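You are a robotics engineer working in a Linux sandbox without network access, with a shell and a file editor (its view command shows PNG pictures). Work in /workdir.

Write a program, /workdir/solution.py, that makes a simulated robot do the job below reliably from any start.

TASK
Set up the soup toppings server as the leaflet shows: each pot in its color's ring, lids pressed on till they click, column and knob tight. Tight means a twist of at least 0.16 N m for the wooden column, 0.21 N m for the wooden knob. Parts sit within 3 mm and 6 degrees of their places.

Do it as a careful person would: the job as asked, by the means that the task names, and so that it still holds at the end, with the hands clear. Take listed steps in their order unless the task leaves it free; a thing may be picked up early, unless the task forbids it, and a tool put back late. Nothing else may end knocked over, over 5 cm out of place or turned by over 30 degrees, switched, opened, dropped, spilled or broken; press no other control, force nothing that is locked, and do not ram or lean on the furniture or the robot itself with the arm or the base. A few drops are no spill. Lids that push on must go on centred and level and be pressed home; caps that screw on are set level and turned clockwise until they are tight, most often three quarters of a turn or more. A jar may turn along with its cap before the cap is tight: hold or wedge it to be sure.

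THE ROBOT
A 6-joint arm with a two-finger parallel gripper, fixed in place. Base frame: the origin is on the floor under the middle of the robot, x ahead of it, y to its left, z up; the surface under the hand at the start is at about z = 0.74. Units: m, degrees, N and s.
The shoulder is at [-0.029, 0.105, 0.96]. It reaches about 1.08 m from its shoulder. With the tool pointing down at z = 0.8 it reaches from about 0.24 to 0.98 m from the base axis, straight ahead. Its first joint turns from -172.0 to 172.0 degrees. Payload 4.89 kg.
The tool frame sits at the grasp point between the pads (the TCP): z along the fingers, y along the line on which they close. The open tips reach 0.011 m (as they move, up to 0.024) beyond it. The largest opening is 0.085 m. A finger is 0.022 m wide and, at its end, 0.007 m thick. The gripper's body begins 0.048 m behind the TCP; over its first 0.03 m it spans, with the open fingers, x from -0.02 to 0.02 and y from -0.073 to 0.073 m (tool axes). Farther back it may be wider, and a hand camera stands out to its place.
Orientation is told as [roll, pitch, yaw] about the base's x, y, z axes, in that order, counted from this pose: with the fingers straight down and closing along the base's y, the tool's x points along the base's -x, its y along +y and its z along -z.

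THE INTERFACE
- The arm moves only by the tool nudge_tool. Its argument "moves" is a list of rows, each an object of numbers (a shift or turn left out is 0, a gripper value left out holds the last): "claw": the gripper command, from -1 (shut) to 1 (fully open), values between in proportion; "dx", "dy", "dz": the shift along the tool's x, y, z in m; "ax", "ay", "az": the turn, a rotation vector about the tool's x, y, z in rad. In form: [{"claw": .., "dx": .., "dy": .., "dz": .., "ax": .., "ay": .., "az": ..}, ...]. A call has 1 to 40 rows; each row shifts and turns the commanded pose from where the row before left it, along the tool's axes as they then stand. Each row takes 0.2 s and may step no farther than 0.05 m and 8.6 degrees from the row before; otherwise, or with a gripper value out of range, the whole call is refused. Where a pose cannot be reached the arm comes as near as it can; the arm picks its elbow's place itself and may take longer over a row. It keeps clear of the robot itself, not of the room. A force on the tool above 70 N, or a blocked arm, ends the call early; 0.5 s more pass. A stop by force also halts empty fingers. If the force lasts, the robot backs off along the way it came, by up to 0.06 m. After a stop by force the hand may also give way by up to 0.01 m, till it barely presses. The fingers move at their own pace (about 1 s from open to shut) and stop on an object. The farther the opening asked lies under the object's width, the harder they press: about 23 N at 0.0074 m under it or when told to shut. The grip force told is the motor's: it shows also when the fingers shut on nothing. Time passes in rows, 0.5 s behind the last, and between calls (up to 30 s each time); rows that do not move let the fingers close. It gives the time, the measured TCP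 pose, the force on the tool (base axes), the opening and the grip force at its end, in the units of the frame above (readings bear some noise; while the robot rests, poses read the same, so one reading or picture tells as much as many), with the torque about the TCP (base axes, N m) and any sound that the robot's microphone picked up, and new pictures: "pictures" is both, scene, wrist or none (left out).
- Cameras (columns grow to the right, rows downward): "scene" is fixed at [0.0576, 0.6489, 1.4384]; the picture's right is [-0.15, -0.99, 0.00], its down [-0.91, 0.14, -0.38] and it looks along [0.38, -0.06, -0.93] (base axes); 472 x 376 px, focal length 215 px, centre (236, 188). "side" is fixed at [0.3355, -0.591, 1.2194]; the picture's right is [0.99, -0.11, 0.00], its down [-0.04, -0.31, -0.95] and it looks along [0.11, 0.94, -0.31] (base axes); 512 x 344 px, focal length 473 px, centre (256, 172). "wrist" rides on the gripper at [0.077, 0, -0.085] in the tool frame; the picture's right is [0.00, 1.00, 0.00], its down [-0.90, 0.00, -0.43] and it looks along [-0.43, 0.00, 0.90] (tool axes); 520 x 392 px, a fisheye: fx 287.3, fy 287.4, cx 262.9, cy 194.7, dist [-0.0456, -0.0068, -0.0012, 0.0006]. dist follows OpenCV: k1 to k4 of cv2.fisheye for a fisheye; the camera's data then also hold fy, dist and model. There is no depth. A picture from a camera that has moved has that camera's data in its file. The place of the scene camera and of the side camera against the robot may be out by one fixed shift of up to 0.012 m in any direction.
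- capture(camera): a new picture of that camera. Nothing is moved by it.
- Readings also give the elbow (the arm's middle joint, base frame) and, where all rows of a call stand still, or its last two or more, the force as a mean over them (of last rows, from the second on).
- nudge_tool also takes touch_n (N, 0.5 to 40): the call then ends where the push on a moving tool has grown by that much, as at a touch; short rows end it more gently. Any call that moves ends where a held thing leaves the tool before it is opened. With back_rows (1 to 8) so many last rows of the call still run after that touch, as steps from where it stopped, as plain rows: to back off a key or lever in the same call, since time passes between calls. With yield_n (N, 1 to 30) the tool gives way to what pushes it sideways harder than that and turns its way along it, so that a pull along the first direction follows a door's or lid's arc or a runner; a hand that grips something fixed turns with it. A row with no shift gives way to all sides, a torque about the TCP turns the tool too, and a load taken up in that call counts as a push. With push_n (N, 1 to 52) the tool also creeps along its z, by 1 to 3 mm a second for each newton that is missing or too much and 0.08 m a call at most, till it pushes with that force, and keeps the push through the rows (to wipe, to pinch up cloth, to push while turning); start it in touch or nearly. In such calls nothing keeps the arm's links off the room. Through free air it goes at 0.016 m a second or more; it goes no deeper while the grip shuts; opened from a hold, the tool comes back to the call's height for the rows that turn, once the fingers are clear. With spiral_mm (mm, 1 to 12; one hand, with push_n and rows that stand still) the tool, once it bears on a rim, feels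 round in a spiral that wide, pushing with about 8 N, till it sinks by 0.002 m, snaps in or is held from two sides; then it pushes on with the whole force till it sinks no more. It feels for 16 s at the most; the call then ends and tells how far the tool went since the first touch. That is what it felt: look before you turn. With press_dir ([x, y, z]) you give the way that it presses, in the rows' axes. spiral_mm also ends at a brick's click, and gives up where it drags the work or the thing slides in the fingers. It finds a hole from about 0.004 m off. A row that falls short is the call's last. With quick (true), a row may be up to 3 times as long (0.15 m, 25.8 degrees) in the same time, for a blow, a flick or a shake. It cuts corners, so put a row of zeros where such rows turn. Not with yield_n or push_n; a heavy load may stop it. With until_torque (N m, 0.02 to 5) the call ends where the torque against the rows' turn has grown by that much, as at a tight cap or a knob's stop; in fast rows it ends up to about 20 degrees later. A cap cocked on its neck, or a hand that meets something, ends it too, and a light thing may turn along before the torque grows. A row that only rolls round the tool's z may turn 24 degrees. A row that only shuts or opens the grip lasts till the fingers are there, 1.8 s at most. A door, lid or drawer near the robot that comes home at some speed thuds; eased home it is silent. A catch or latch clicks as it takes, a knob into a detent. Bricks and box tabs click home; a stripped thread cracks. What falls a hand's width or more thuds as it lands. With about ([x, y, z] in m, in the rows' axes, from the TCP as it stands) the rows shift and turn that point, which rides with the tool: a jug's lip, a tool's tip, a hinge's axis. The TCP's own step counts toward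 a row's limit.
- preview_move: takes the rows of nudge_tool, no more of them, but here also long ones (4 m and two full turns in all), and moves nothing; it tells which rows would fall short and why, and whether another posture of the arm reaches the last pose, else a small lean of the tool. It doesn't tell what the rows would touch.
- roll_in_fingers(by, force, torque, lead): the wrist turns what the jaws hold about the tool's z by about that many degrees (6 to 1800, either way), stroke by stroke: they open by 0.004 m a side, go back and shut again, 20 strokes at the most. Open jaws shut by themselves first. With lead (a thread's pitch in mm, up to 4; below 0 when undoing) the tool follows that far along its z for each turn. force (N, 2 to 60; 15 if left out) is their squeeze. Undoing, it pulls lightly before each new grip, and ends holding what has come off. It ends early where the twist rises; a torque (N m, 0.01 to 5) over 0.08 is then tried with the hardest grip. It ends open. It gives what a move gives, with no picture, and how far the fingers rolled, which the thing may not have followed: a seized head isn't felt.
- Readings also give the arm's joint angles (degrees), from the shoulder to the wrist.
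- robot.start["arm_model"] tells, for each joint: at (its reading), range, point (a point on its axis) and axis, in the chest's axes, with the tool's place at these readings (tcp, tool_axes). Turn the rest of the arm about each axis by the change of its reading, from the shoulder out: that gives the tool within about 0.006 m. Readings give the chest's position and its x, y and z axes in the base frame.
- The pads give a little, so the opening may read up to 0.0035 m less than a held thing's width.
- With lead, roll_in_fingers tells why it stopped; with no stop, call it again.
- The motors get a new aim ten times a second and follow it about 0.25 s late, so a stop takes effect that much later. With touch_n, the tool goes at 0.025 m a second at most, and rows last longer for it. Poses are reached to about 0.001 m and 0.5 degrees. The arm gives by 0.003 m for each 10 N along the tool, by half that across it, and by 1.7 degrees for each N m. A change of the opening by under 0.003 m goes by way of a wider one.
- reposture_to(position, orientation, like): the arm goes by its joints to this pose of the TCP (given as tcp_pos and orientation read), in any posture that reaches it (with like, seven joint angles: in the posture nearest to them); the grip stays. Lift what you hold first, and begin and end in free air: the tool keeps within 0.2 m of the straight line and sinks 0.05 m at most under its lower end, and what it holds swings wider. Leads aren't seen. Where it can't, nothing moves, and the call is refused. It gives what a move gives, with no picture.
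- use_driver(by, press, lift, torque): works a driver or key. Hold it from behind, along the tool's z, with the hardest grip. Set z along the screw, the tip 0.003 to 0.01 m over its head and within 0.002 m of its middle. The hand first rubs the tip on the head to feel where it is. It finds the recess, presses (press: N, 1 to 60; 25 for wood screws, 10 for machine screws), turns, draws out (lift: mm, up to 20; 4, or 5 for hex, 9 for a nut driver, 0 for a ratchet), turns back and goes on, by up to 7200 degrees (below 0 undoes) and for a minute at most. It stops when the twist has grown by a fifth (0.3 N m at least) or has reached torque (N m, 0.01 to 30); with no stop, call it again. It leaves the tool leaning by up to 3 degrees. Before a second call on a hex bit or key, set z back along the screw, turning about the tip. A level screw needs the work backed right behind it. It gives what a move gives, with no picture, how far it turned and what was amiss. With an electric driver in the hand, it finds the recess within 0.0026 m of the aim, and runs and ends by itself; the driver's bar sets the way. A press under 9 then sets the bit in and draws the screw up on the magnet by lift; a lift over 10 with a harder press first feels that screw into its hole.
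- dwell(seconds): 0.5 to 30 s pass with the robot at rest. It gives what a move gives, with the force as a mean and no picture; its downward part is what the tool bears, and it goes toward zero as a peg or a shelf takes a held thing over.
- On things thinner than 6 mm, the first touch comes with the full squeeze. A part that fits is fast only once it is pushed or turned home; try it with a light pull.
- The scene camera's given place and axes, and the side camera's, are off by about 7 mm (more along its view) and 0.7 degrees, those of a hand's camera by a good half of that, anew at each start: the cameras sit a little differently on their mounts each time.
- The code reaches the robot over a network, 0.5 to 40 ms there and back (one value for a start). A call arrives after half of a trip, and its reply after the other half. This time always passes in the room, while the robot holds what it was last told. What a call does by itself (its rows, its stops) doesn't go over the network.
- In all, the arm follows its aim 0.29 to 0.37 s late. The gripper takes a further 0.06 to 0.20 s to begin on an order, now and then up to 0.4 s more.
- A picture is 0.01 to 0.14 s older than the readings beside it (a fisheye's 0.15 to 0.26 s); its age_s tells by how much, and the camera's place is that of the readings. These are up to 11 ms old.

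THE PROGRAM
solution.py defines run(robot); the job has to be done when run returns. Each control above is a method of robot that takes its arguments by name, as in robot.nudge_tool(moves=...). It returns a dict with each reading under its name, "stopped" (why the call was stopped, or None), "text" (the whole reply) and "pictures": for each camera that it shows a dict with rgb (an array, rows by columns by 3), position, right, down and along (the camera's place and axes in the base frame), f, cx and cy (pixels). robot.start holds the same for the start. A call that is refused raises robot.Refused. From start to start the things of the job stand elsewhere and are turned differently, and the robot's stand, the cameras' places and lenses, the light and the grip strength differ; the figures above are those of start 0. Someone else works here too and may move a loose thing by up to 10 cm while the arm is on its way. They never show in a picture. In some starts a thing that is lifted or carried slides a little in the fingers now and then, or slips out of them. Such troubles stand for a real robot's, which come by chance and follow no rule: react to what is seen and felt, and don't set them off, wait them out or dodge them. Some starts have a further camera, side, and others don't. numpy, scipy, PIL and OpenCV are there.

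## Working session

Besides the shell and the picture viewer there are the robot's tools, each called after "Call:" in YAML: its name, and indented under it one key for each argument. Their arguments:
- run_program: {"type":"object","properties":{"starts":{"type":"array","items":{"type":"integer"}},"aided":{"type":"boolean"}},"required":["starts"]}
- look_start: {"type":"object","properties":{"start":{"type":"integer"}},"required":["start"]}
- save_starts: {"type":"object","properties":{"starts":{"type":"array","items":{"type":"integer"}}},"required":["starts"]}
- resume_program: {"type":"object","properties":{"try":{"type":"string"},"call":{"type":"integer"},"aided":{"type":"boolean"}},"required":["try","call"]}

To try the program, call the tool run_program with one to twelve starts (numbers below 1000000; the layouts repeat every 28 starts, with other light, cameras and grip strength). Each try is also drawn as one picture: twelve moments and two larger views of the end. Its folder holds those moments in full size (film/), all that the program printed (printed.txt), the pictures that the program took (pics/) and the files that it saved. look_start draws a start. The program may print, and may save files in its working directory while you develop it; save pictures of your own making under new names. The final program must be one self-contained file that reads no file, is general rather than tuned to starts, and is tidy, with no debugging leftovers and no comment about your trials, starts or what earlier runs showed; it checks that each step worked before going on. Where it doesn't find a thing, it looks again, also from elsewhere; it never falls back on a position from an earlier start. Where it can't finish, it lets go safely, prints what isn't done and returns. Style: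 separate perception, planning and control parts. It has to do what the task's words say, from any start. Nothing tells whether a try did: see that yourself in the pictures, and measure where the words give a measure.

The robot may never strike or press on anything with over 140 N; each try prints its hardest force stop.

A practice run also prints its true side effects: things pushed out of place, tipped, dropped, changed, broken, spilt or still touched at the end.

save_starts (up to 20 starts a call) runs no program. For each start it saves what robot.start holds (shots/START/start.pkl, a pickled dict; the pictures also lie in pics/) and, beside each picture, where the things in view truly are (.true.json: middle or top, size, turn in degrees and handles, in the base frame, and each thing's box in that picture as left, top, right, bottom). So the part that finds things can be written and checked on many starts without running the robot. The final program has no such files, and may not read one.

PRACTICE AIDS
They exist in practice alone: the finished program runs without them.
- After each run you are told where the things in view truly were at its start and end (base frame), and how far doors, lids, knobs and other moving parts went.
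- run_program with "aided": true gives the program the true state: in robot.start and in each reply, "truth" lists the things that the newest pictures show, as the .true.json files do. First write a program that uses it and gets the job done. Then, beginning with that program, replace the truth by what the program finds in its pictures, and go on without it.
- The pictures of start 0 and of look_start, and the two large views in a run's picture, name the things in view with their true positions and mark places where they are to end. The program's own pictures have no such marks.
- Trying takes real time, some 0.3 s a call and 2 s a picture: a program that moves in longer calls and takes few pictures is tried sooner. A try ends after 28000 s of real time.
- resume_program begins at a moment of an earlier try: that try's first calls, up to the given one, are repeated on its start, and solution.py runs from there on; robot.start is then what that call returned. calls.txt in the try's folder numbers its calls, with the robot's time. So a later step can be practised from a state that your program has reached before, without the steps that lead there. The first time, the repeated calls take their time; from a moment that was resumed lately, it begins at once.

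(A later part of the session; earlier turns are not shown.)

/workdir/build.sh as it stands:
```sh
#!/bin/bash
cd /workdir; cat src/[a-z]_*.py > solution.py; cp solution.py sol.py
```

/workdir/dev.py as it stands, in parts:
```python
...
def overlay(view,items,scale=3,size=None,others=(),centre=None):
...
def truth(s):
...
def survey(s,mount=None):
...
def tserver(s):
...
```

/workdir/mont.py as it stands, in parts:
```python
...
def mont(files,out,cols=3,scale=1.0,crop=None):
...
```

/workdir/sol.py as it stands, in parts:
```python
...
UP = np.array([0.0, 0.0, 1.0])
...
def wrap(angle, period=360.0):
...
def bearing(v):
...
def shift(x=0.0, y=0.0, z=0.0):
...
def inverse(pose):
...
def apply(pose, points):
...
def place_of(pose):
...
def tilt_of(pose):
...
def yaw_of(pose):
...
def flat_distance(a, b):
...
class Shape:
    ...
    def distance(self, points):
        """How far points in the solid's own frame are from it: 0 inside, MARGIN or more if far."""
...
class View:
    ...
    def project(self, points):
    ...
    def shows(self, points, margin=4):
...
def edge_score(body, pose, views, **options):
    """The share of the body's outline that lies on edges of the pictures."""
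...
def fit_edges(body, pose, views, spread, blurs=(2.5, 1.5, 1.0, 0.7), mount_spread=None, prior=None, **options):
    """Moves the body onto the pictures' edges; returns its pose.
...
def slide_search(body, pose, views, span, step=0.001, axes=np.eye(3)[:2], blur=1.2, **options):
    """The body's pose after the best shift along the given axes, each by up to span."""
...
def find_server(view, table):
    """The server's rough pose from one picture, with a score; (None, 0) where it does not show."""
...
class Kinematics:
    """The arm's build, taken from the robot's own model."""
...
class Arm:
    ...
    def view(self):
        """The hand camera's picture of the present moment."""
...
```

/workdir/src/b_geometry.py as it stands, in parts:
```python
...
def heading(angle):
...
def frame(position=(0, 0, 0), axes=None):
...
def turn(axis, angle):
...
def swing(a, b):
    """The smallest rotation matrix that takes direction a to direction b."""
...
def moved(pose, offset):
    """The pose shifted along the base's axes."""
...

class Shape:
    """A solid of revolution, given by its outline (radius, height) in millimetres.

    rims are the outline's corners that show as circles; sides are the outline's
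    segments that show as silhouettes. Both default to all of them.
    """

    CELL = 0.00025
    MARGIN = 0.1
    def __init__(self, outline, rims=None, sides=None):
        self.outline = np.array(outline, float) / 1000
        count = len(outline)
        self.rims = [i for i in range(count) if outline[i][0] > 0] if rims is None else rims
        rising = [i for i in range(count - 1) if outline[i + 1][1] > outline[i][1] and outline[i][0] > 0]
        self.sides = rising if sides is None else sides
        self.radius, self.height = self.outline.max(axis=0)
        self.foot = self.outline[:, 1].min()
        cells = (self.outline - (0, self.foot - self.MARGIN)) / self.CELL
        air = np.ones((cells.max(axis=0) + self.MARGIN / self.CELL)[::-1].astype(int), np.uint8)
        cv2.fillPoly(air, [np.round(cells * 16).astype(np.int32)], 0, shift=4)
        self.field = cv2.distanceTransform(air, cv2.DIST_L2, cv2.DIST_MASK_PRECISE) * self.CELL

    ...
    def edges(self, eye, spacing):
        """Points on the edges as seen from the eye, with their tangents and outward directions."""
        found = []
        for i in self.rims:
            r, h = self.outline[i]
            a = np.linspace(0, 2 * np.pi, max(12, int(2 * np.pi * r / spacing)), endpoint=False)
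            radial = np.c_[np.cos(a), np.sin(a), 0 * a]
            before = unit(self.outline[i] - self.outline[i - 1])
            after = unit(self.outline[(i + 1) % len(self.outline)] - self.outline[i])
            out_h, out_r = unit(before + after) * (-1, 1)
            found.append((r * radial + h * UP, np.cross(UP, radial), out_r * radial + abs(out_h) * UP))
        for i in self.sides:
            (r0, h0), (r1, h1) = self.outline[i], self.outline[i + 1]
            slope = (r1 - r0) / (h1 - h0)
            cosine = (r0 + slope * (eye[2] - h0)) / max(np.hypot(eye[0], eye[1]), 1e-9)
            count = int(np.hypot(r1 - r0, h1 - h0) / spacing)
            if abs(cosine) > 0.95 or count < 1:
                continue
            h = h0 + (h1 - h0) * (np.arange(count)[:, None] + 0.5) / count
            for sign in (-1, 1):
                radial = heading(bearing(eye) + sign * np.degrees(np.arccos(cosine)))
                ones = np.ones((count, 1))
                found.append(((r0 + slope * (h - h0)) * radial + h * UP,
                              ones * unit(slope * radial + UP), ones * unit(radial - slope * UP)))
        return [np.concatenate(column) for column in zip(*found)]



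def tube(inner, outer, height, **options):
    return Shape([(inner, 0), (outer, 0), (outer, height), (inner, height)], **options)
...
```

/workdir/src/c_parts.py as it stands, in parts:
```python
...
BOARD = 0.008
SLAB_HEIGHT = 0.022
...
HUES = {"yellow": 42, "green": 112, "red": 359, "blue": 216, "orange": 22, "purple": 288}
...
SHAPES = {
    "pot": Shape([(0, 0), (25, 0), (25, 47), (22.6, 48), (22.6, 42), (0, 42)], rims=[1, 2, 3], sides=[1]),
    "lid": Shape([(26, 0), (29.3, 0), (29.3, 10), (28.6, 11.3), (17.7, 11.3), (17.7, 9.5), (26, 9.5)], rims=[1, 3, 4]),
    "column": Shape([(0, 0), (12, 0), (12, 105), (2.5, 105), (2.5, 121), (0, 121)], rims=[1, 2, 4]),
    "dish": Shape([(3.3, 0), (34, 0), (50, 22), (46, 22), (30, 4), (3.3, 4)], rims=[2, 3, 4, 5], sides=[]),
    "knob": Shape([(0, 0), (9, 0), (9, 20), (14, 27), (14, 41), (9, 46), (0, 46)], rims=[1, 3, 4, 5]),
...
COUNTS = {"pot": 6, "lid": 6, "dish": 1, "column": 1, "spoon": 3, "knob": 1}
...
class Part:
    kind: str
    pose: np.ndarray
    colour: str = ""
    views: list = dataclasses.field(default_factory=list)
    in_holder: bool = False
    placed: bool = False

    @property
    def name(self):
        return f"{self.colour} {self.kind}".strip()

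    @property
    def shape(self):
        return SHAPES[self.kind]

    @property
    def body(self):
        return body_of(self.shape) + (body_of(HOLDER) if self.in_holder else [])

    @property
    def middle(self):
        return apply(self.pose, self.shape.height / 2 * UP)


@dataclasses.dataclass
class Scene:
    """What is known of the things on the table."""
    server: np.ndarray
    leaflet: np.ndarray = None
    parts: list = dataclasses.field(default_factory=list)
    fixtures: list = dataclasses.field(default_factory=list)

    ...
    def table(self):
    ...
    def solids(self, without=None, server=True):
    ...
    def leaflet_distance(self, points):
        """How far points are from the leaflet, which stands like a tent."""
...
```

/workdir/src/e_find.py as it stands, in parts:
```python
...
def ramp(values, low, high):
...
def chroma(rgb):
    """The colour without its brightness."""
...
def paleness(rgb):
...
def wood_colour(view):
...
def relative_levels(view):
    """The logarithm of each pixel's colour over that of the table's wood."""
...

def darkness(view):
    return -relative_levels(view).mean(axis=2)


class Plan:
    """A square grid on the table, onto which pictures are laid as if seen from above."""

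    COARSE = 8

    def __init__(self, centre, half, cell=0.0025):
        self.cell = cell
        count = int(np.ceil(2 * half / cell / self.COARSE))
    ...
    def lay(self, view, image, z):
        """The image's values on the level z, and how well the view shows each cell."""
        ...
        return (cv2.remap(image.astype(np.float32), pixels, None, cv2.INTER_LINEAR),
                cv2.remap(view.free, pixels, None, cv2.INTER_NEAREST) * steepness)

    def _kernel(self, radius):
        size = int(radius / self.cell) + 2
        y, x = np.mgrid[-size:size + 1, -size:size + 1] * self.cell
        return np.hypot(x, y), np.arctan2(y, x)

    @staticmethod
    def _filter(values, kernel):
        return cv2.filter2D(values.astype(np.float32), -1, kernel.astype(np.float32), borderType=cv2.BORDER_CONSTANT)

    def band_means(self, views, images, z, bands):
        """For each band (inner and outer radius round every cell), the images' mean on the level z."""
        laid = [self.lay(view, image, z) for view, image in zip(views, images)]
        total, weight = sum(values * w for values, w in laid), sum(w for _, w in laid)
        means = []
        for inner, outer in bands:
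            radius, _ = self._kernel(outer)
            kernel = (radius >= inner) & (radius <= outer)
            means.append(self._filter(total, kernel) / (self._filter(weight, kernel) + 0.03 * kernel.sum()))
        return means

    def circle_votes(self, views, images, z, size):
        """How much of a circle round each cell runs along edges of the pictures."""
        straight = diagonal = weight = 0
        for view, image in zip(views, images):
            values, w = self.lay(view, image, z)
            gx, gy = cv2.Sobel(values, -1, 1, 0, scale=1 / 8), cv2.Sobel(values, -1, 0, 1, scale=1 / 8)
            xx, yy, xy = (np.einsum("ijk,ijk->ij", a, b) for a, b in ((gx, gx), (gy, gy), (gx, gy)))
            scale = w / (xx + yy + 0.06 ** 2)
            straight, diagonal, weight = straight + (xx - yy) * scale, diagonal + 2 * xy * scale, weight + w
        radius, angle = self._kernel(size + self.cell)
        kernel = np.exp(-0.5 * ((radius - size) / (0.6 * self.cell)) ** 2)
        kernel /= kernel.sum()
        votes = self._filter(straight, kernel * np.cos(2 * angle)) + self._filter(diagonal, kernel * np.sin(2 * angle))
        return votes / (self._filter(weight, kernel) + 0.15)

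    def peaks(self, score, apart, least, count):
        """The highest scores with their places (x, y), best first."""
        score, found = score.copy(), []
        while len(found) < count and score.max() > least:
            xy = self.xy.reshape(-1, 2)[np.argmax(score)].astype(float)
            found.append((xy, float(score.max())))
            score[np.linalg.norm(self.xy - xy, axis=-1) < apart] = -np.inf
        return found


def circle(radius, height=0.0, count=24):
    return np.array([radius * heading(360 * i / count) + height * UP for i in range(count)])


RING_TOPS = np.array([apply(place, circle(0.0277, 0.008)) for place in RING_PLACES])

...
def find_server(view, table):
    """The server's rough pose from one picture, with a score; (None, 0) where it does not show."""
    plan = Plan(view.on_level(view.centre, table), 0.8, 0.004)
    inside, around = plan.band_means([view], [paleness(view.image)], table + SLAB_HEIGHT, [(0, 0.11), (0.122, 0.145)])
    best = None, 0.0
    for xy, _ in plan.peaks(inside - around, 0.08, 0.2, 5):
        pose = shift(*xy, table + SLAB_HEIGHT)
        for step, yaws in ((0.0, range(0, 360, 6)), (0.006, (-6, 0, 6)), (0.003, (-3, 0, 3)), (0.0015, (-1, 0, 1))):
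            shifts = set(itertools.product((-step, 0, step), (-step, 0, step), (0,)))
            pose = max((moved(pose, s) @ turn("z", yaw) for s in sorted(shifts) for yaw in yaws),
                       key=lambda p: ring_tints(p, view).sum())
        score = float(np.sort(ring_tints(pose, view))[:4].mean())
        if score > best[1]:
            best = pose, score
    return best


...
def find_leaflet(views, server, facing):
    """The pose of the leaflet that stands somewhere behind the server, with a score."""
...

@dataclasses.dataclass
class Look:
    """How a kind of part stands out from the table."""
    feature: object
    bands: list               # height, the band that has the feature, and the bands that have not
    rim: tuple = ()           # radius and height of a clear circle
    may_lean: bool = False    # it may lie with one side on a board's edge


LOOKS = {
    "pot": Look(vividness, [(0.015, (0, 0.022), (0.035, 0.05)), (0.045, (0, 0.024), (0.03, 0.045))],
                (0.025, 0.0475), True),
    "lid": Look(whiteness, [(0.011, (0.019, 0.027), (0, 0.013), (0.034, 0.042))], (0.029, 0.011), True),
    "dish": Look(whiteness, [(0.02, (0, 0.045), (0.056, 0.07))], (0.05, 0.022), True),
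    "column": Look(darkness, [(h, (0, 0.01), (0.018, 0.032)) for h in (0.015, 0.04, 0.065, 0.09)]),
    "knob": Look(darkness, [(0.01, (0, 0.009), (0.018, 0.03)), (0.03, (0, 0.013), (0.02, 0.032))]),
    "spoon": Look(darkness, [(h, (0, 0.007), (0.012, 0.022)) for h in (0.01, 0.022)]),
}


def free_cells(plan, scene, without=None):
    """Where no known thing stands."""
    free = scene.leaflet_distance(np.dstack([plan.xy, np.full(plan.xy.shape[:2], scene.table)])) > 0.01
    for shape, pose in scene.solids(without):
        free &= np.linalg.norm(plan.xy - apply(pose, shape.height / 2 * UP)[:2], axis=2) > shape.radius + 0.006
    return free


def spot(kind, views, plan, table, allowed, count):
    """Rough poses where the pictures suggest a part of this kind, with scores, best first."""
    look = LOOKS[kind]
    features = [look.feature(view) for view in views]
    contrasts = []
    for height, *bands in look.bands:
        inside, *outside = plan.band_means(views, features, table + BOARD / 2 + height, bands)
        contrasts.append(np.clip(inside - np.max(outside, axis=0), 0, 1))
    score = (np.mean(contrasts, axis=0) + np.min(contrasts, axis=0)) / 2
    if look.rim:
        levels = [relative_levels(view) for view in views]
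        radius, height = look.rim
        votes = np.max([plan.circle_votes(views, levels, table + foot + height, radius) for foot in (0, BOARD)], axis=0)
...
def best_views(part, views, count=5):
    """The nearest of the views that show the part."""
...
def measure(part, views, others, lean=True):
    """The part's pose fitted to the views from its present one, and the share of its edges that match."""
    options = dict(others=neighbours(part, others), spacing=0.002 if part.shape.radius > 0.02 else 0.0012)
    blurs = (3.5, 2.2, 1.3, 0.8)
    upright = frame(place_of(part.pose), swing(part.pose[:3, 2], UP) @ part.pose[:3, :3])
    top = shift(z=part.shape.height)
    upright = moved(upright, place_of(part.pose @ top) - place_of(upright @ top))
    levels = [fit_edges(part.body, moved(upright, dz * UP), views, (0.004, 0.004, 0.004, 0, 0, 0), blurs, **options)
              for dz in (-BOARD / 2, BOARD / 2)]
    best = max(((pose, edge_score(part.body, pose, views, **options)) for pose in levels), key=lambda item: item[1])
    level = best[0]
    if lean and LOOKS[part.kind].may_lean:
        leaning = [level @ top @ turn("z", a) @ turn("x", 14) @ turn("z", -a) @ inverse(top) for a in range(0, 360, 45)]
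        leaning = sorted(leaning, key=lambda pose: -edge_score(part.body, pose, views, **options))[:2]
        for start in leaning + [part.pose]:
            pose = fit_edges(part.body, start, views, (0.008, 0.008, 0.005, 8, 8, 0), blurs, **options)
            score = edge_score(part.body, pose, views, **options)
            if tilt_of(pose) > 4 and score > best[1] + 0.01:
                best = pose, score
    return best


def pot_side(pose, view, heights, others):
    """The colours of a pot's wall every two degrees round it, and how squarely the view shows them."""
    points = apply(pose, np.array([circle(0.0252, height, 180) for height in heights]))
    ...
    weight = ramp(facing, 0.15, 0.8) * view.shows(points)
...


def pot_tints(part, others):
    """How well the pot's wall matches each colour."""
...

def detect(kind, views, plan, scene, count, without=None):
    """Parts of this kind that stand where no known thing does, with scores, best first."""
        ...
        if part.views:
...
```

View /workdir/v/knobs.png

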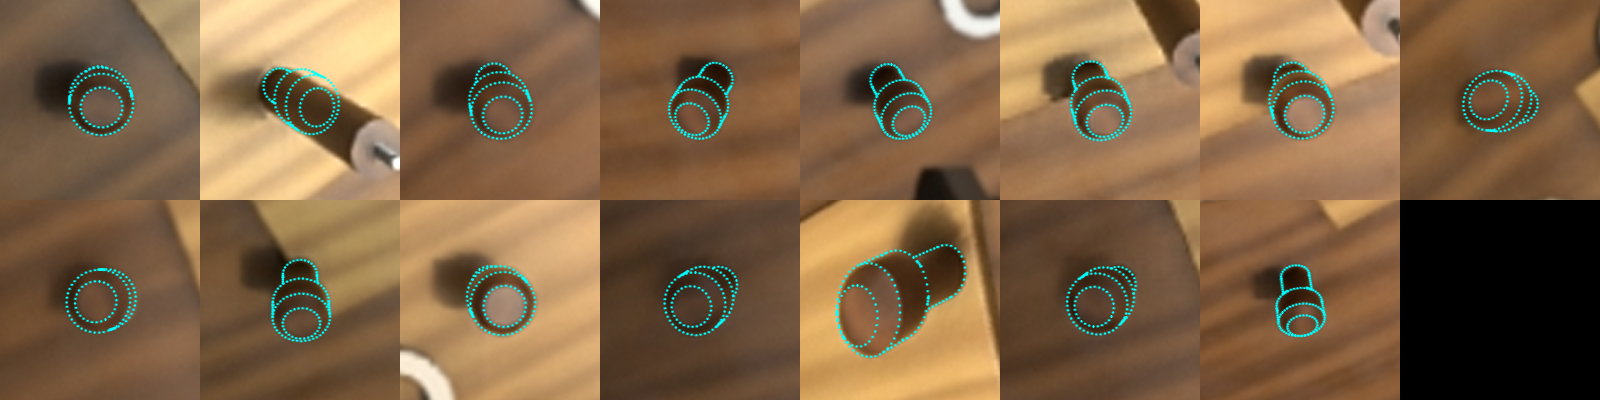

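```bash
cd /workdir && python3 - <<'E'
import re
p='src/e_find.py';s=open(p).read()
s=s.replace('''def darkness(view):
    return -relative_levels(view).mean(axis=2)
''','''def darkness(view):
    """How much darker each pixel is than the wood round it."""
    grey = np.array([0.3, 0.59, 0.11])
    around = np.minimum(cv2.medianBlur((view.rgb @ grey).astype(np.uint8), 51), 1.15 * wood_colour(view) @ grey)
    return ramp(np.log((around + 8) / (view.image @ grey + 8)), 0.05, 0.6)


def woodiness(view):
    apart = np.linalg.norm(chroma(view.image) - chroma(wood_colour(view)), axis=2)
    return ramp(relative_levels(view).mean(axis=2), -0.9, -0.6) * ramp(apart, 0.4, 0.25)
''')
s=s.replace('''    may_lean: bool = False    # it may lie with one side on a board's edge
''','''    may_lean: bool = False    # it may lie with one side on a board's edge
    contrast: float = 10.0    # the colour step that makes an edge
    match: float = 0.35       # the least share of its outline that must lie on edges
''')
a=s.index('    "column": Look(');b=s.index('def free_cells')
s=s[:a]+'''    "column": Look(darkness, [(h, (0, 0.01), (0.018, 0.032)) for h in (0.015, 0.04, 0.065, 0.09)]),
    "spoon": Look(darkness, [(h, (0, 0.007), (0.012, 0.022)) for h in (0.01, 0.022)], match=0.3),
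    "knob": Look(darkness, [(0.01, (0, 0.009), (0.018, 0.03)), (0.03, (0, 0.013), (0.02, 0.032))],
                 (0.014, 0.036), contrast=5.0),
}


'''+s[b:]
s=s.replace('''spacing=0.002 if part.shape.radius > 0.02 else 0.0012)
    blurs''','''spacing=0.002 if part.shape.radius > 0.02 else 0.0012,
                   contrast=LOOKS[part.kind].contrast)
    blurs''')
a=s.index('def detect(')
s=s[:a]+'''def stands_free(part, scene, without=None):
    """Whether the part, as measured, rests on the table or a board and overlaps no known thing."""
    lowest = apply(part.pose, circle(part.shape.outline[1, 0]))[:, 2].min() - scene.table
    axis = apply(part.pose, np.linspace(0.1, 0.9, 4)[:, None] * part.shape.height * UP)
    gap = min(shape.distance(apply(inverse(pose), axis)).min() for shape, pose in scene.solids(without))
    return -0.006 < lowest < BOARD + 0.006 and gap > 0.5 * part.shape.outline[1, 0]


def detect(kind, views, plan, scene, count, without=None):
    """Parts of this kind that stand where no known thing does, each with a score, best first."""
    allowed = free_cells(plan, scene, without)
    if LOOKS[kind].feature is darkness:
        allowed &= plan.band_means(views, [woodiness(view) for view in views], scene.table, [(0, 0.05)])[0] > 0.35
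    found = []
    for pose, strength in spot(kind, views, plan, scene.table, allowed, count):
        part = Part(kind, pose, in_holder=kind == "spoon")
        part.views = best_views(part, views)
        if len(part.views) > 1:
            part.pose, part.match = measure(part, part.views, scene.solids(without), lean=strength > 0.3)
            known = any(flat_distance(part.middle, other.middle) < 0.015 for other, _ in found)
            if not known and stands_free(part, scene, without):
                found.append((part, strength * part.match ** 2))
    return [part for part, _ in sorted(found, key=lambda item: -item[1])]


def name_colours(pots, colours, others):
    """Gives each pot one of the colours, so that they match best as a whole."""
    columns = [list(HUES).index(colour) for colour in colours]
    tints = np.array([pot_tints(pot, others)[columns] for pot in pots])
    for row, column in zip(*linear_sum_assignment(-np.log(tints + 0.01))):
        pots[row].colour = colours[column]
'''
s=s.replace('each with a score, best first."""\n    allowed','best first."""\n    allowed')
open(p,'w').write(s)
p='src/c_parts.py';s=open(p).read()
s=s.replace('''    in_holder: bool = False
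''','''    match: float = 0.0
    in_holder: bool = False
''')
open(p,'w').write(s)
E
./build.sh; cat > t_surv.py <<'E'
from dev import *
import time,sys,os
CAL=pickle.load(open('calib.pkl','rb'))
for s in eval(os.environ.get('S','SURV')):
    if s==15: continue
    S,m=CAL[s];V=survey(s,m);T=truth(s);t0=time.time()
    sc=Scene(S);b=bearing(place_of(S)-[.06,0,0])
    sc.leaflet,ls=find_leaflet(V[:8],S,b)
    plan=Plan(place_of(S),.72);line=f'{s}'
    for kind,n in COUNTS.items():
        f=detect(kind,V,plan,sc,n+(3 if n==6 else 14 if kind=='knob' else 6));line+=f' {kind}:'
        if kind=='pot': name_colours(f[:n],list(HUES),sc.solids())
        for j,p in enumerate(f[:n+1]):
            t=min(T,key=lambda t:flat_distance(t['centre'],p.middle));d=np.linalg.norm(t['centre']-p.middle)
            tag=t['name'].split()[-1] if d<.03 else '?'
            line+='|' if j==n else ' '
            line+=f"{'' if tag==kind else tag[0]}{p.match*100:.0f}"
            if tag==kind and (d>.003 or abs(t['tilt']-tilt_of(p.pose))>4): line+=f"({d*1000:.0f},t{t['tilt']}/{tilt_of(p.pose):.0f})"
            if tag==kind=='pot' and dict(cheese='yellow',chives='green',bacon='red',croutons='blue',carrot='orange',onion='purple')[t['name'].split()[0]]!=p.colour: line+='COL!'
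            if kind in('knob',) and j==0: line+=f"{place_of(p.pose).round(3)}"
        sc.parts+=f[:n]
    print(line,f'{time.time()-t0:.0f}s',flush=True)
    pickle.dump((S,sc.leaflet,[(p.kind,p.pose,p.colour) for p in sc.parts]),open(f'v/scene{s}.pkl','wb'))
E
(S='SURV[::2]' OMP_NUM_THREADS=1 python3 - < t_surv.py > /tmp/a.txt 2>&1 & S='SURV[1::2]' OMP_NUM_THREADS=1 python3 - < t_surv.py > /tmp/b.txt 2>&1; wait); cat /tmp/a.txt /tmp/b.txt
```

```text
1 pot: 69 64 62 58 56 61 lid: 82(4,t0/0) 79 79 ?77 78 75 dish: 57 column: ?75|?16 spoon: 59 58 55|?20 knob: ?56[0.805 0.117 0.739]|?20 43s
3 pot: 59(4,t0/0) 47 45 42 47 lid: 68 ?66 66 68 63 62|p28 dish: 41 column: ?64|?13 spoon: 42 37 38|?21 knob: ?41[0.856 0.134 0.739]|p20 56s
5 pot: 51(1,t0/5) 52 47 48 48(1,t0/6) 48 lid: 68 73 ?68 70 67 58|?10 dish: 44 column: ?63|?14 spoon: 54 43 45|?19 knob: ?50[0.868 0.356 0.739]|?18 52s
7 pot: 64 60 54 53(2,t16/8) 55 64 lid: 80(3,t0/0) 77 79 ?73 75 74|?23 dish: 45 column: ?70|?11 spoon: 63 50 46|?17 knob: ?60[0.764 0.349 0.747]|?18 51s
9 pot: 52 49(3,t0/0) 51 45 48 42 lid: ?70 69 67 65 62 53|?12 dish: 43 column: ?59|?12 spoon: 48 42 ?13|?7 knob: ?42[0.685 0.206 0.739]|?18 62s
11 pot: 61 58 58 54 52 42|?19 lid: ?74 76 72 74 69 43(3,t10/0)|?11 dish: 51 column: ?68|?9 spoon: 56 48 40|?16 knob: ?57[0.746 0.23  0.747]|?16 52s
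19 pot: 65 66 60 61 60 65 lid: 79 80 79 77 77 ?60 dish: 55 column: ?65|s19 spoon: 65 55 54|?18 knob: ?56[ 0.71 -0.34  0.74]|?29 45s
2 pot: 69 66 61 64 59 57 lid: 80 75 76 ?75 74 64 dish: 53 column: ?76|?14 spoon: 63 57 53 knob: ?29[0.849 0.395 0.742]|?26 44s
4 pot: 64 58 56 57(5,t0/0) 47 50 lid: 83(5,t0/0) 75 72(3,t9/9) 71 ?70 61(3,t0/0)|d16 dish: 51 column: ?72|?14 spoon: 54 49 48|?21 knob: ?53[0.86  0.351 0.739]|?25 47s
6 pot: 66 66 62 67 58 lid: ?79 79 78 75 73 73 dish: 42 column: ?72|?15 spoon: 65 62 48|?15 knob: ?60[0.814 0.409 0.747]|?20 49s
8 pot: 54 55(3,t0/0) 51(4,t0/0) 51 52 46 lid: 74 68 ?69 66 69 69|?19 dish: 45 column: ?65|s13 spoon: 52 45 39 knob: ?41[ 0.668 -0.006  0.739]|?22 54s
10 pot: 58 54 56 55 54 42(4,t0/4)|?6 lid: 75 75 72 75 ?73 71|?17 dish: 49 column: ?65|?19 spoon: 50 44 41|?10 knob: ?47[0.897 0.261 0.747]|?17 66s
12 pot: 67 63 56 58 53(3,t0/0) 57 lid: 80 77 76 76 ?73 76 dish: 55 column: ?66|?13 spoon: 59 47 37|?19 knob: ?52[0.747 0.229 0.739]|?16 50s
16 pot: 65 60 58 60 58 ?30 lid: 77 76 74 71 73 ?69 dish: 49|?34 column: ?72|?14 spoon: 55 49 42|?15 knob: ?61[0.612 0.267 0.747]|?17 45s
21 pot: 64 59 57 56 54 59 lid: 76 74 74 73 ?75 73 dish: 46 column: ?74|?15 spoon: 59 58 41|?25 knob: ?52[1.036 0.27  0.74 ]|?23 37s
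```

```bash
cd /workdir && python3 - <<'E'
from dev import *
import time
for s in [1,2,8,12,15,19]:
    V=survey(s);S=tserver(s);line=f'{s}:';t0=time.time()
    for v in V[:8]:
        p,sc=find_server(v,.74)
        line+=' -' if p is None else f" {sc*100:.0f}({flat_distance(place_of(p),place_of(S))*1000:.0f},{wrap(yaw_of(p)-yaw_of(S)):.0f})"
    print(line,round(time.time()-t0))
for s in range(28):
    st=pickle.load(open(f'shots/{s}/start.pkl','rb'));S=tserver(s);T=truth(s)
    o=Kinematics(st).origin
    odd=[(t['name'],t['tilt'],t['foot_top_z'][0]) for t in T if t['tilt']>20 or t['foot_top_z'][0]>.7495]
    far=sorted([(round(flat_distance(t['centre'],o),2),t['name'].split()[-1]) for t in T if flat_distance(t['centre'],o)>.9])
    print(s,'tcp',round(flat_distance(st['tcp_pos'],o),2),round(bearing(st['tcp_pos']-o)),st['tcp_pos'][2],'srv',round(flat_distance(place_of(S),o),2),round(bearing(place_of(S)-o)),odd,far)
E
```

```text
1: 0(498,142) 56(5,0) 7(8,8) 2(2,0) 34(4,-2) 38(5,1) 46(8,1) 42(12,1) 8
2: 2(6,0) 51(6,0) 6(29,21) 0(522,-34) 49(12,0) 37(9,0) 36(8,0) 44(7,0) 8
8: 3(17,-1) 19(12,-1) 15(9,-1) 9(7,-1) 33(5,-1) 20(7,-1) 25(11,-1) 26(18,-1) 8
12: 17(2,0) 46(1,0) 3(50,-0) 15(8,0) 67(10,-0) 51(6,0) 8(49,0) 62(3,-0) 8
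15: 1(495,138) 6(5,1) 26(3,0) 3(28,-22) 27(7,0) 1(167,136) 43(6,0) 0(417,14) 9
19: 9(2,1) 2(10,8) 2(60,-69) 4(110,-157) 65(3,-0) 52(2,-0) 51(3,0) 69(2,-0) 9
0 tcp 0.4 60 1.0566 srv 0.66 57 [] [(1.0, 'pot')]
1 tcp 0.5 20 1.0781 srv 0.68 48 [] [(0.94, 'pot')]
2 tcp 0.5 20 1.0297 srv 0.66 47 [] [(0.92, 'lid')]
3 tcp 0.49 15 1.078 srv 0.5 47 [] [(0.99, 'pot')]
4 tcp 0.5 23 1.0087 srv 0.6 48 [] []
5 tcp 0.5 11 1.0534 srv 0.65 47 [] [(0.92, 'pot')]
6 tcp 0.48 46 0.9912 srv 0.72 56 [] [(0.92, 'spoon'), (0.96, 'pot'), (0.99, 'pot')]
7 tcp 0.45 56 1.0211 srv 0.62 55 [] [(0.93, 'pot')]
8 tcp 0.51 15 1.0199 srv 0.59 46 [] []
9 tcp 0.59 56 0.9889 srv 0.7 58 [] [(0.9, 'spoon'), (0.92, 'dish'), (0.95, 'spoon'), (1.0, 'pot')]
10 tcp 0.51 30 0.9925 srv 0.55 50 [] [(0.98, 'pot'), (1.01, 'pot')]
11 tcp 0.5 23 0.9932 srv 0.68 48 [] [(0.9, 'lid'), (0.99, 'pot')]
12 tcp 0.62 75 1.013 srv 0.61 61 [] []
13 tcp 0.48 10 1.0478 srv 0.55 47 [] [(0.91, 'lid'), (0.93, 'pot')]
14 tcp 0.42 36 1.0485 srv 0.64 52 [] []
15 tcp 0.56 -5 1.087 srv 0.63 48 [] [(0.91, 'pot'), (0.92, 'dish')]
16 tcp 0.5 61 1.0851 srv 0.69 43 [] []
17 tcp 0.55 52 1.0557 srv 0.63 60 [] [(0.91, 'spoon')]
18 tcp 0.56 77 1.0906 srv 0.65 57 [] [(1.01, 'pot')]
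19 tcp 0.54 29 1.0396 srv 0.57 13 [] [(0.93, 'pot')]
20 tcp 0.49 7 1.0636 srv 0.54 43 [] [(0.93, 'pot')]
21 tcp 0.39 34 1.0663 srv 0.73 45 [] [(0.91, 'lid'), (0.97, 'pot'), (1.03, 'pot')]
22 tcp 0.49 68 1.0838 srv 0.59 59 [] [(0.95, 'pot'), (0.95, 'pot')]
23 tcp 0.59 49 0.998 srv 0.53 59 [] [(0.93, 'pot')]
24 tcp 0.47 35 0.9962 srv 0.62 42 [] []
25 tcp 0.46 86 1.0481 srv 0.58 47 [] []
26 tcp 0.61 80 1.0559 srv 0.73 48 [] [(0.97, 'pot')]
27 tcp 0.57 -8 1.0362 srv 0.62 46 [] [(0.9, 'pot'), (0.95, 'lid')]
```

```bash
cd /workdir && python3 - <<'E'
from dev import *
CAL=pickle.load(open('calib.pkl','rb'))
ims=[]
for s,kind in [(3,'pot'),(6,'pot'),(16,'pot'),(9,'spoon'),(11,'lid'),(7,'pot'),(2,'knob')]:
    S,m=CAL[s];V=survey(s,m);T=truth(s);_,L,P=pickle.load(open(f'v/scene{s}.pkl','rb'))
    for t in T:
        if t['name'].endswith(kind) and (min(flat_distance(t['centre'],place_of(p[1])) for p in P if p[0]==kind)>.008 or t['tilt']>9):
            p=Part(kind,shift(*t['centre'][:2],.744),in_holder=kind=='spoon');vs=best_views(p,V)
            p.pose,mt=measure(p,vs,[]);print(s,t['name'],t['centre'],t['tilt'],t['foot_top_z'],len(vs),place_of(p.pose),tilt_of(p.pose),mt)
            ims+=[overlay(v,[(p.body,p.pose)],3,220) for v in vs[:2]]
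    if kind=='knob':
        p=Part(kind,[p[1] for p in P if p[0]==kind][0]);ims+=[overlay(v,[(p.body,p.pose)],3,220) for v in best_views(p,V)]
mont(ims,'v/a.png',8,1)
E
```

```text
3 chives pot [0.425, 0.915, 0.764] 0 [0.74, 0.788] 4 [0.427  0.9238 0.7379] 15.19984443540123 0.46285416809733887
6 onion pot [0.163, 0.989, 0.764] 0 [0.74, 0.788] 1 [0.1636 0.9918 0.7356] 0.0 0.58745030451656
16 croutons pot [0.191, 0.476, 0.764] 0 [0.74, 0.788] 4 [0.1903 0.4765 0.7395] 0.0 0.5977412575790989
9 topping spoon [0.219, 0.933, 0.806] 0 [0.748, 0.863] 2 [0.2198 0.9296 0.7374] 0.0 0.17187353770021682
11 pot lid [0.916, 0.291, 0.751] 10 [0.738, 0.763] 4 [0.9179 0.2926 0.7458] 0.0 0.42563209743025465
7 cheese pot [0.1, 0.825, 0.769] 16 [0.737, 0.802] 3 [0.1021 0.8248 0.7457] 5.1326961518610785 0.4466879087244868
```

View /workdir/v/a.png

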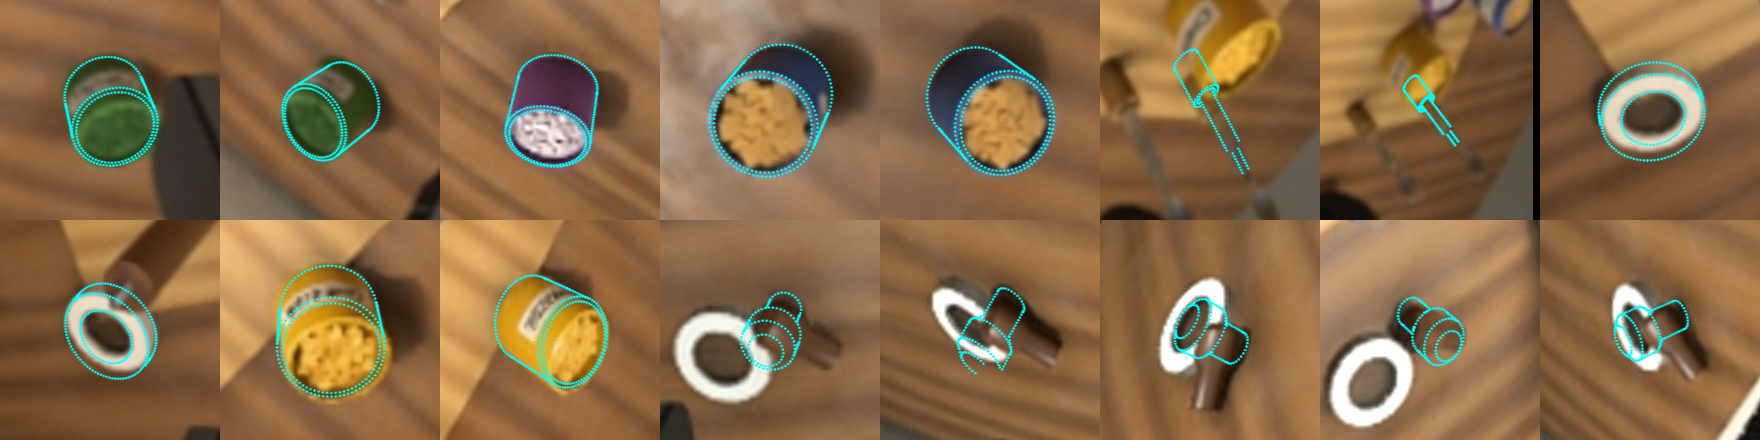

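```bash
cd /workdir && python3 - <<'E'
from dev import *
CAL=pickle.load(open('calib.pkl','rb'))
s=2;S,m=CAL[s];V=survey(s,m)
p=Part('knob',shift(.85,.395,.74))
ims=[]
for v in best_views(p,V,6):
    u=v.project(np.array([.85,.395,.75])).astype(int);im=cv2.copyMakeBorder(v.rgb[:,:,::-1],40,40,40,40,0)[u[1]:u[1]+80,u[0]:u[0]+80]
    ims.append(cv2.resize(im,None,fx=4,fy=4,interpolation=cv2.INTER_CUBIC))
mont(ims,'v/a.png',6,1)
s=16;S,m=CAL[s];V=survey(s,m);sc=Scene(S);plan=Plan(place_of(S),.72)
for pose,st in spot('pot',V,plan,.74,free_cells(plan,sc),14): print(place_of(pose),round(st,2))
E
```

```text
[0.1453 0.6557 0.744 ] 0.79
[0.3103 0.3957 0.744 ] 0.69
[0.4028 0.6932 0.744 ] 0.68
[0.4003 0.3032 0.744 ] 0.61
[0.2853 0.6307 0.744 ] 0.59
[0.3028 0.1332 0.744 ] 0.46
[ 0.3328 -0.0143  0.744 ] 0.45
[0.2228 0.2182 0.744 ] 0.44
[0.3328 0.0232 0.744 ] 0.4
[0.1903 0.4707 0.744 ] 0.38
[0.0453 0.2932 0.744 ] 0.38
[0.1103 0.2632 0.744 ] 0.36
[0.1928 0.2282 0.744 ] 0.36
[0.2828 0.1557 0.744 ] 0.35
```

View /workdir/v/a.png

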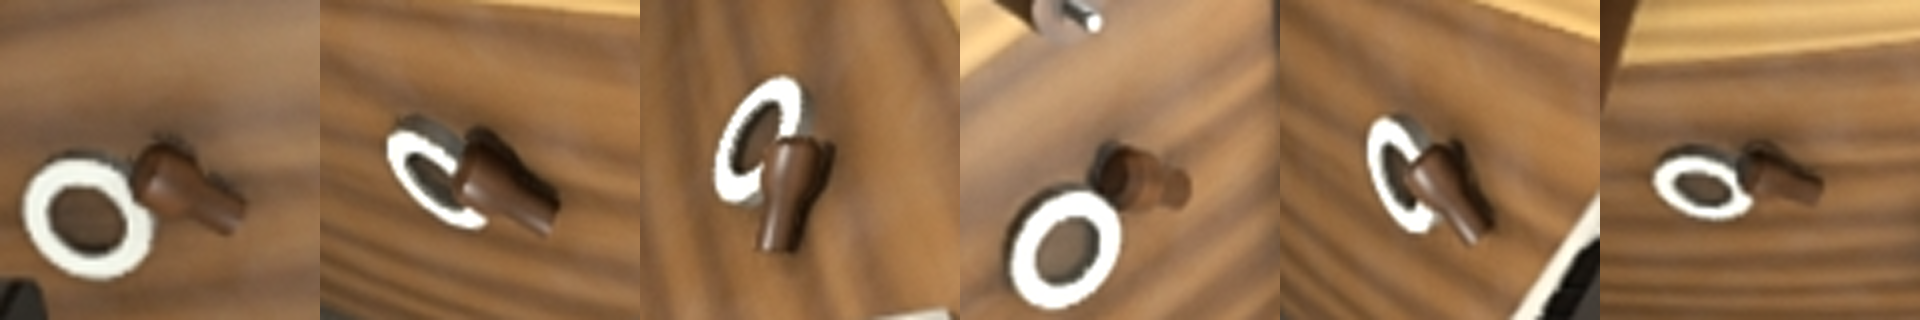

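```bash
cd /workdir
python3 - <<'E'
p='src/e_find.py';s=open(p).read()
a=s.index('    def band_means(');b=s.index('    def circle_votes(')
s=s[:a]+'''    def mosaic(self, views, images, z):
        """The images laid on the level z: their weighted sum and the sum of the weights."""
        laid = [self.lay(view, image, z) for view, image in zip(views, images)]
        return sum(values * weight for values, weight in laid), sum(weight for _, weight in laid)

    def mean(self, mosaic, kernel):
        """The mosaic's mean over the kernel's area round every cell."""
        return self._filter(mosaic[0], kernel) / (self._filter(mosaic[1], kernel) + 0.03 * kernel.sum())

    def band(self, inner, outer):
        radius = np.linalg.norm(self.offsets(outer), axis=2)
        return (radius >= inner) & (radius <= outer)

'''+s[b:]
a=s.index('    def _kernel(');b=s.index('    @staticmethod\n    def _filter')
s=s[:a]+'''    def offsets(self, radius):
        """The places (x, y, 0) of a kernel's cells."""
        size = int(radius / self.cell) + 2
        y, x = np.mgrid[-size:size + 1, -size:size + 1] * self.cell
        return np.dstack([x, y, 0 * x])

'''+s[b:]
s=s.replace('''        radius, angle = self._kernel(size + self.cell)
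''','''        x, y, _ = np.moveaxis(self.offsets(size + self.cell), 2, 0)
        radius, angle = np.hypot(x, y), np.arctan2(y, x)
''')
s=s.replace('''        """The highest scores with their places (x, y), best first."""
        score, found = score.copy(), []
        while len(found) < count and score.max() > least:
            xy = self.xy.reshape(-1, 2)[np.argmax(score)].astype(float)
            found.append((xy, float(score.max())))
            score[np.linalg.norm(self.xy - xy, axis=-1) < apart] = -np.inf
        return found''','''        """The cells with the highest scores, best first."""
        left, found = score.copy(), []
        while len(found) < count and left.max() > least:
            found.append(np.unravel_index(np.argmax(left), left.shape))
            left[np.linalg.norm(self.xy - self.xy[found[-1]], axis=-1) < apart] = -np.inf
        return found''')
s=s.replace('''    inside, around = plan.band_means([view], [paleness(view.image)], table + SLAB_HEIGHT, [(0, 0.11), (0.122, 0.145)])
    best = None, 0.0
    for xy, _ in plan.peaks(inside - around, 0.08, 0.2, 5):
        pose = shift(*xy, table + SLAB_HEIGHT)''','''    pale = plan.mosaic([view], [paleness(view.image)], table + SLAB_HEIGHT)
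    contrast = plan.mean(pale, plan.band(0, 0.11)) - plan.mean(pale, plan.band(0.122, 0.145))
    best = None, 0.0
    for cell in plan.peaks(contrast, 0.08, 0.15, 5):
        pose = shift(*plan.xy[cell], table + SLAB_HEIGHT)''')
a=s.index('@dataclasses.dataclass\nclass Look');b=s.index('def pot_side(')
s=s[:a]+'''@dataclasses.dataclass
class Look:
    """How a kind of part stands out from the table."""
    feature: object
    bands: list               # height, the band that has the feature, and the bands that have not
    rim: tuple = ()           # radius and height of a clear circle
    may_lean: bool = False    # it may rest with one side on a board's edge
    may_lie: bool = True      # it may lie on its side
    contrast: float = 10.0    # the colour step that makes an edge
    match: float = 0.33       # the least share of its outline that must lie on edges


LOOKS = {
    "pot": Look(vividness, [(0.015, (0, 0.022), (0.035, 0.05)), (0.045, (0, 0.024), (0.03, 0.045))],
                (0.025, 0.0475), may_lean=True),
    "lid": Look(whiteness, [(0.011, (0.019, 0.027), (0, 0.013), (0.034, 0.042))],
                (0.029, 0.011), may_lean=True, may_lie=False, match=0.38),
    "dish": Look(whiteness, [(0.02, (0, 0.045), (0.056, 0.07))], (0.05, 0.022), may_lean=True, may_lie=False),
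    "column": Look(darkness, [(h, (0, 0.01), (0.018, 0.032)) for h in (0.015, 0.04, 0.065, 0.09)]),
    "spoon": Look(darkness, [(h, (0, 0.007), (0.012, 0.022)) for h in (0.01, 0.022)], match=0.3),
    "knob": Look(darkness, [(0.01, (0, 0.009), (0.018, 0.03)), (0.03, (0, 0.013), (0.02, 0.032))],
                 (0.014, 0.036), contrast=5.0, match=0.36),
}


def free_cells(kind, views, plan, scene, without):
    """Where on the table a part of this kind may be, given the known things."""
    size = SHAPES[kind].radius
    wood = plan.mosaic(views, [woodiness(view) for view in views], scene.table)
    free = plan.mean(wood, plan.band(size + 0.004, size + 0.05)) > 0.3
    free &= scene.leaflet_distance(np.dstack([plan.xy, np.full(free.shape, scene.table)])) > 0.01
    for shape, pose in scene.solids(without):
        free &= np.linalg.norm(plan.xy - apply(pose, shape.height / 2 * UP)[:2], axis=2) > shape.radius + 0.006
    return free


def spot_standing(kind, views, plan, table, allowed, count):
    """Rough poses where the pictures suggest a standing part of this kind, each with its strength."""
    look = LOOKS[kind]
    features = [look.feature(view) for view in views]
    contrasts = []
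    for height, *bands in look.bands:
        mosaic = plan.mosaic(views, features, table + BOARD / 2 + height)
        inside, *outside = (plan.mean(mosaic, plan.band(*band)) for band in bands)
        contrasts.append(np.clip(inside - np.max(outside, axis=0), 0, 1))
    score = (np.mean(contrasts, axis=0) + np.min(contrasts, axis=0)) / 2
    if look.rim:
        levels = [relative_levels(view) for view in views]
        radius, height = look.rim
        votes = np.max([plan.circle_votes(views, levels, table + foot + height, radius) for foot in (0, BOARD)], axis=0)
        score = np.sqrt(cv2.dilate(score, np.ones((3, 3))) * np.maximum(votes, 0))
    return [(shift(*plan.xy[cell], table + BOARD / 2), score[cell])
            for cell in plan.peaks(score * allowed, 0.03, 0.1, count)]


def spot_lying(kind, views, plan, table, allowed, count):
    """The same for a part that lies on its side."""
    shape = SHAPES[kind]
    level = table + BOARD / 2 + shape.radius
    mosaic = plan.mosaic(views, [LOOKS[kind].feature(view) for view in views], level)
    offsets = plan.offsets(np.hypot(shape.height / 2, shape.radius) + 0.015)
    stances = [turn("z", yaw) @ turn("y", 90) @ shift(z=-shape.height / 2) for yaw in range(0, 360, 15)]
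    contrasts = []
    for stance in stances:
        gap = shape.distance(apply(inverse(stance), offsets))
        contrasts.append(plan.mean(mosaic, gap < 0.001) - plan.mean(mosaic, (gap > 0.004) & (gap < 0.014)))
    score, best = np.max(contrasts, axis=0), np.argmax(contrasts, axis=0)
    return [(shift(*plan.xy[cell], level) @ stances[best[cell]], score[cell])
            for cell in plan.peaks(score * allowed, 0.03, 0.1, count)]


def best_views(part, views, count=5):
    """The nearest of the views that show the part."""
    shown = [view for view in views if view.shows(part.middle, 12)]
    return sorted(shown, key=lambda view: np.linalg.norm(view.eye - part.middle))[:count]


def neighbours(part, solids, reach=0.13):
    return [(shape, pose) for shape, pose in solids if flat_distance(place_of(pose), part.middle) < reach + shape.radius]


def fit_options(part, others):
    return dict(others=neighbours(part, others), contrast=LOOKS[part.kind].contrast,
                spacing=0.002 if part.shape.radius > 0.02 else 0.0012)


def blurs_for(part, views, reach=0.004):
    """Blurs, in pixels, for a fit that starts up to reach away."""
    widest = max(reach * view.focal[0] / np.linalg.norm(view.eye - part.middle) for view in views)
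    return np.geomspace(np.clip(widest, 3.0, 9.0), 0.8, 5 if widest > 5 else 4)


def measure_standing(part, views, others, lean):
    options, blurs = fit_options(part, others), blurs_for(part, views)
    top = shift(z=part.shape.height)
    upright = frame(place_of(part.pose @ top), swing(part.pose[:3, 2], UP) @ part.pose[:3, :3]) @ inverse(top)
    levels = [fit_edges(part.body, moved(upright, dz * UP), views, (0.004, 0.004, 0.004, 0, 0, 0), blurs, **options)
              for dz in (-BOARD / 2, BOARD / 2)]
    level, match = max(((p, edge_score(part.body, p, views, **options)) for p in levels), key=lambda item: item[1])
    best = level, match
    if lean:
        leaning = [level @ top @ turn("z", a) @ turn("x", 14) @ turn("z", -a) @ inverse(top) for a in range(0, 360, 45)]
        leaning = [fit_edges(part.body, p, views, (0.008, 0.008, 0.005, 8, 8, 0), blurs[:2], **options) for p in leaning]
        for start in sorted(leaning, key=lambda p: -edge_score(part.body, p, views, **options))[:2] + [part.pose]:
            pose = fit_edges(part.body, start, views, (0.008, 0.008, 0.005, 10, 10, 0), blurs[1:], **options)
            score = edge_score(part.body, pose, views, **options)
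            if 5 < tilt_of(pose) < 30 and score > max(best[1], match + 0.02):
                best = pose, score
    return best


def measure_lying(part, views, others):
    options, blurs = fit_options(part, others), blurs_for(part, views)
    middle = shift(z=part.shape.height / 2)
    fits = []
    for yaw in (0, -25, 25, 180, 155, 205):
        start = part.pose @ middle @ turn("x", yaw) @ inverse(middle)
        start = slide_search(part.body, start, views, 0.008, step=0.002, blur=2.0, **options)
        pose = fit_edges(part.body, start, views, (0.008, 0.008, 0.005, 10, 10, 15), blurs, **options)
        fits.append((frame(place_of(pose), (turn("z", bearing(pose[:3, 2])) @ turn("y", tilt_of(pose)))[:3, :3]),
                     edge_score(part.body, pose, views, **options)))
    return max(fits, key=lambda item: item[1])


def measure(part, views, others, lean=True):
    """The part fitted to the views from its present pose."""
    if part.lying:
        pose, match = measure_lying(part, views, others)
    else:
        pose, match = measure_standing(part, views, others, lean and LOOKS[part.kind].may_lean)
    return dataclasses.replace(part, pose=pose, match=match, views=views)


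'''+s[b:]
a=s.index('def stands_free(');b=s.index('def name_colours')
s=s[:a]+'''def is_credible(part, scene, without=None):
    """Whether the part, as measured, matches the pictures, rests on the table or a board, and overlaps nothing."""
    axis = apply(part.pose, np.linspace(0.1, 0.9, 4)[:, None] * part.shape.height * UP)
    gap = min(shape.distance(apply(inverse(pose), axis)).min() for shape, pose in scene.solids(without))
    return (part.match >= LOOKS[part.kind].match and -0.007 < part.lowest - scene.table < BOARD + 0.007
            and gap > 0.5 * part.shape.outline[1, 0])


def detect(kind, views, plan, scene, count, without=None):
    """Up to count parts of this kind where no known thing is, best first."""
    allowed, found = free_cells(kind, views, plan, scene, without), []
    for spot in (spot_standing, spot_lying)[:1 + LOOKS[kind].may_lie]:
        for pose, strength in spot(kind, views, plan, scene.table, allowed, count + 10):
            if sum(part.match > LOOKS[kind].match + 0.1 for part in found) >= count:
                break
            part = Part(kind, pose, in_holder=kind == "spoon" and spot is spot_standing)
            shown = best_views(part, views)
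            if len(shown) > 1:
                part = measure(part, shown, scene.solids(without), lean=strength > 0.3)
                if is_credible(part, scene, without):
                    found.append(part)
                    found.sort(key=lambda p: -p.match)
                    found = [p for i, p in enumerate(found)
                             if all(flat_distance(p.middle, q.middle) > p.shape.radius + 0.01 for q in found[:i])]
    return found[:count]


'''+s[b:]
s=s.replace('''def circle(radius, height=0.0, count=24):
    return np.array([radius * heading(360 * i / count) + height * UP for i in range(count)])


''','')
open(p,'w').write(s)
p='src/b_geometry.py';s=open(p).read()
s=s.replace('''class Shape:''','''def circle(radius, height=0.0, count=24):
    return np.array([radius * heading(360 * i / count) + height * UP for i in range(count)])


class Shape:''')
s=s.replace('''        self.foot = self.outline[:, 1].min()
''','''        self.foot = self.outline[:, 1].min()
        self.hull = np.concatenate([circle(r, h, 16) for r, h in self.outline])
''')
s=s.replace("zip(*found)]\n\n\n\ndef","zip(*found)]\n\n\ndef")
open(p,'w').write(s)
p='src/c_parts.py';s=open(p).read()
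s=s.replace('''        return apply(self.pose, self.shape.height / 2 * UP)
''','''        return apply(self.pose, self.shape.height / 2 * UP)

    @property
    def lowest(self):
        return apply(self.pose, self.shape.hull)[:, 2].min()

    @property
    def lying(self):
        return tilt_of(self.pose) > 45
''')
open(p,'w').write(s)
E
./build.sh; sed -i "s/f=detect(kind,V,plan,sc,.*));line/f=detect(kind,V,plan,sc,n);line/; s/line+=f\"{place_of(p.pose).round(3)}\"/line+=f\"{place_of(p.pose).round(3)}t{tilt_of(p.pose):.0f}\"/" t_surv.py
(S='SURV[::2]' OMP_NUM_THREADS=1 python3 - < t_surv.py > /tmp/a.txt 2>&1 & S='SURV[1::2]' OMP_NUM_THREADS=1 python3 - < t_surv.py > /tmp/b.txt 2>&1; wait); cat /tmp/a.txt /tmp/b.txt
```

```text
1 pot: 68 64 62 61 58 56 lid: 82(4,t0/0) 79 79 78 ?77 75 dish: 57 column: ?75 spoon: 59 58 55 knob: ?56[0.805 0.117 0.739]t0 56s
3 pot: 59(4,t0/0) 47 47 45 42 40(3,t0/0) lid: 68 68 66 ?66 63 63 dish: 41 column: ?64 spoon: 42 38 ?38 knob: ?41[0.856 0.134 0.739]t0 107s
5 pot: 52 49 48 47 47 46 lid: 73 70 68 ?68 67 58 dish: 44 column: ?63 spoon: 54 45 43 knob: ?51[0.868 0.356 0.739]t0 54s
7 pot: 64 63 60 60 55 54 lid: 80(3,t0/0) 79 77 75 74 ?73 dish: 45 column: ?70 spoon: 63 50 46 knob: ?60[0.764 0.349 0.747]t0 62s
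9 pot: 52 51 49(3,t0/0) 48 45 42 lid: ?70 69 66 65 62 53 dish: 43 column: ?59 spoon: 48 42 knob: ?42[0.685 0.206 0.739]t0 119s
11 pot: 61 58 58 54 52 42 lid: 76 ?74 74 72 69 55 dish: 51 column: ?68 spoon: 56 48 40 knob: ?57[0.746 0.23  0.747]t0 114s
19 pot: 66 65 65 61 60 60 lid: 80 80 79 77 77 ?60 dish: 55 column: ?65 spoon: 65 55 54 knob: ?56[ 0.71 -0.34  0.74]t0 66s
2 pot: 69 66 63 61 58 57 lid: 80 76 75 ?75 74 64 dish: 53 column: ?76 spoon: 63 57 53 knob: 73s
4 pot: 64 58 57(6,t0/0) 56 50 47 lid: 83(4,t0/0) 75 72(3,t9/9) 71 ?70 61(3,t0/0) dish: 51 column: ?72 spoon: 54 49 48 knob: ?53[0.86  0.351 0.739]t0 52s
6 pot: 67 66 66 62 58 lid: ?79 79 78 75 73 73 dish: 42 column: ?72 spoon: 65 62 48 knob: ?60[0.814 0.409 0.747]t0 67s
8 pot: 55(3,t0/0) 54 52 51 51(4,t0/0) 46 lid: 74 69 69 ?68 68 66 dish: 45 column: ?65 spoon: 52 ?51 45 knob: ?41[ 0.668 -0.006  0.739]t0 76s
10 pot: 58 56 55 54 54 40 lid: 75 75 74 ?73 72 71 dish: 49 column: ?65 spoon: 50 44 41 knob: ?47[0.897 0.261 0.747]t0 83s
12 pot: 67 63 58 57 56 53(3,t0/0) lid: 80 77 76 76 76 ?73 dish: 55 column: ?66 spoon: 59 47 37 knob: ?52[0.747 0.229 0.739]t0 75s
16 pot: 65 60 60 60 58 58 lid: 77 76 74 73 71 ?69 dish: 49 column: ?72 spoon: 55 49 42 knob: ?61[0.612 0.267 0.747]t0 72s
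21 pot: 64 59 59 57 56 54 lid: 76 ?75 75 74 73 72 dish: 46 column: ?74 spoon: 59 58 41 knob: ?52[1.036 0.27  0.74 ]t0 66s
```

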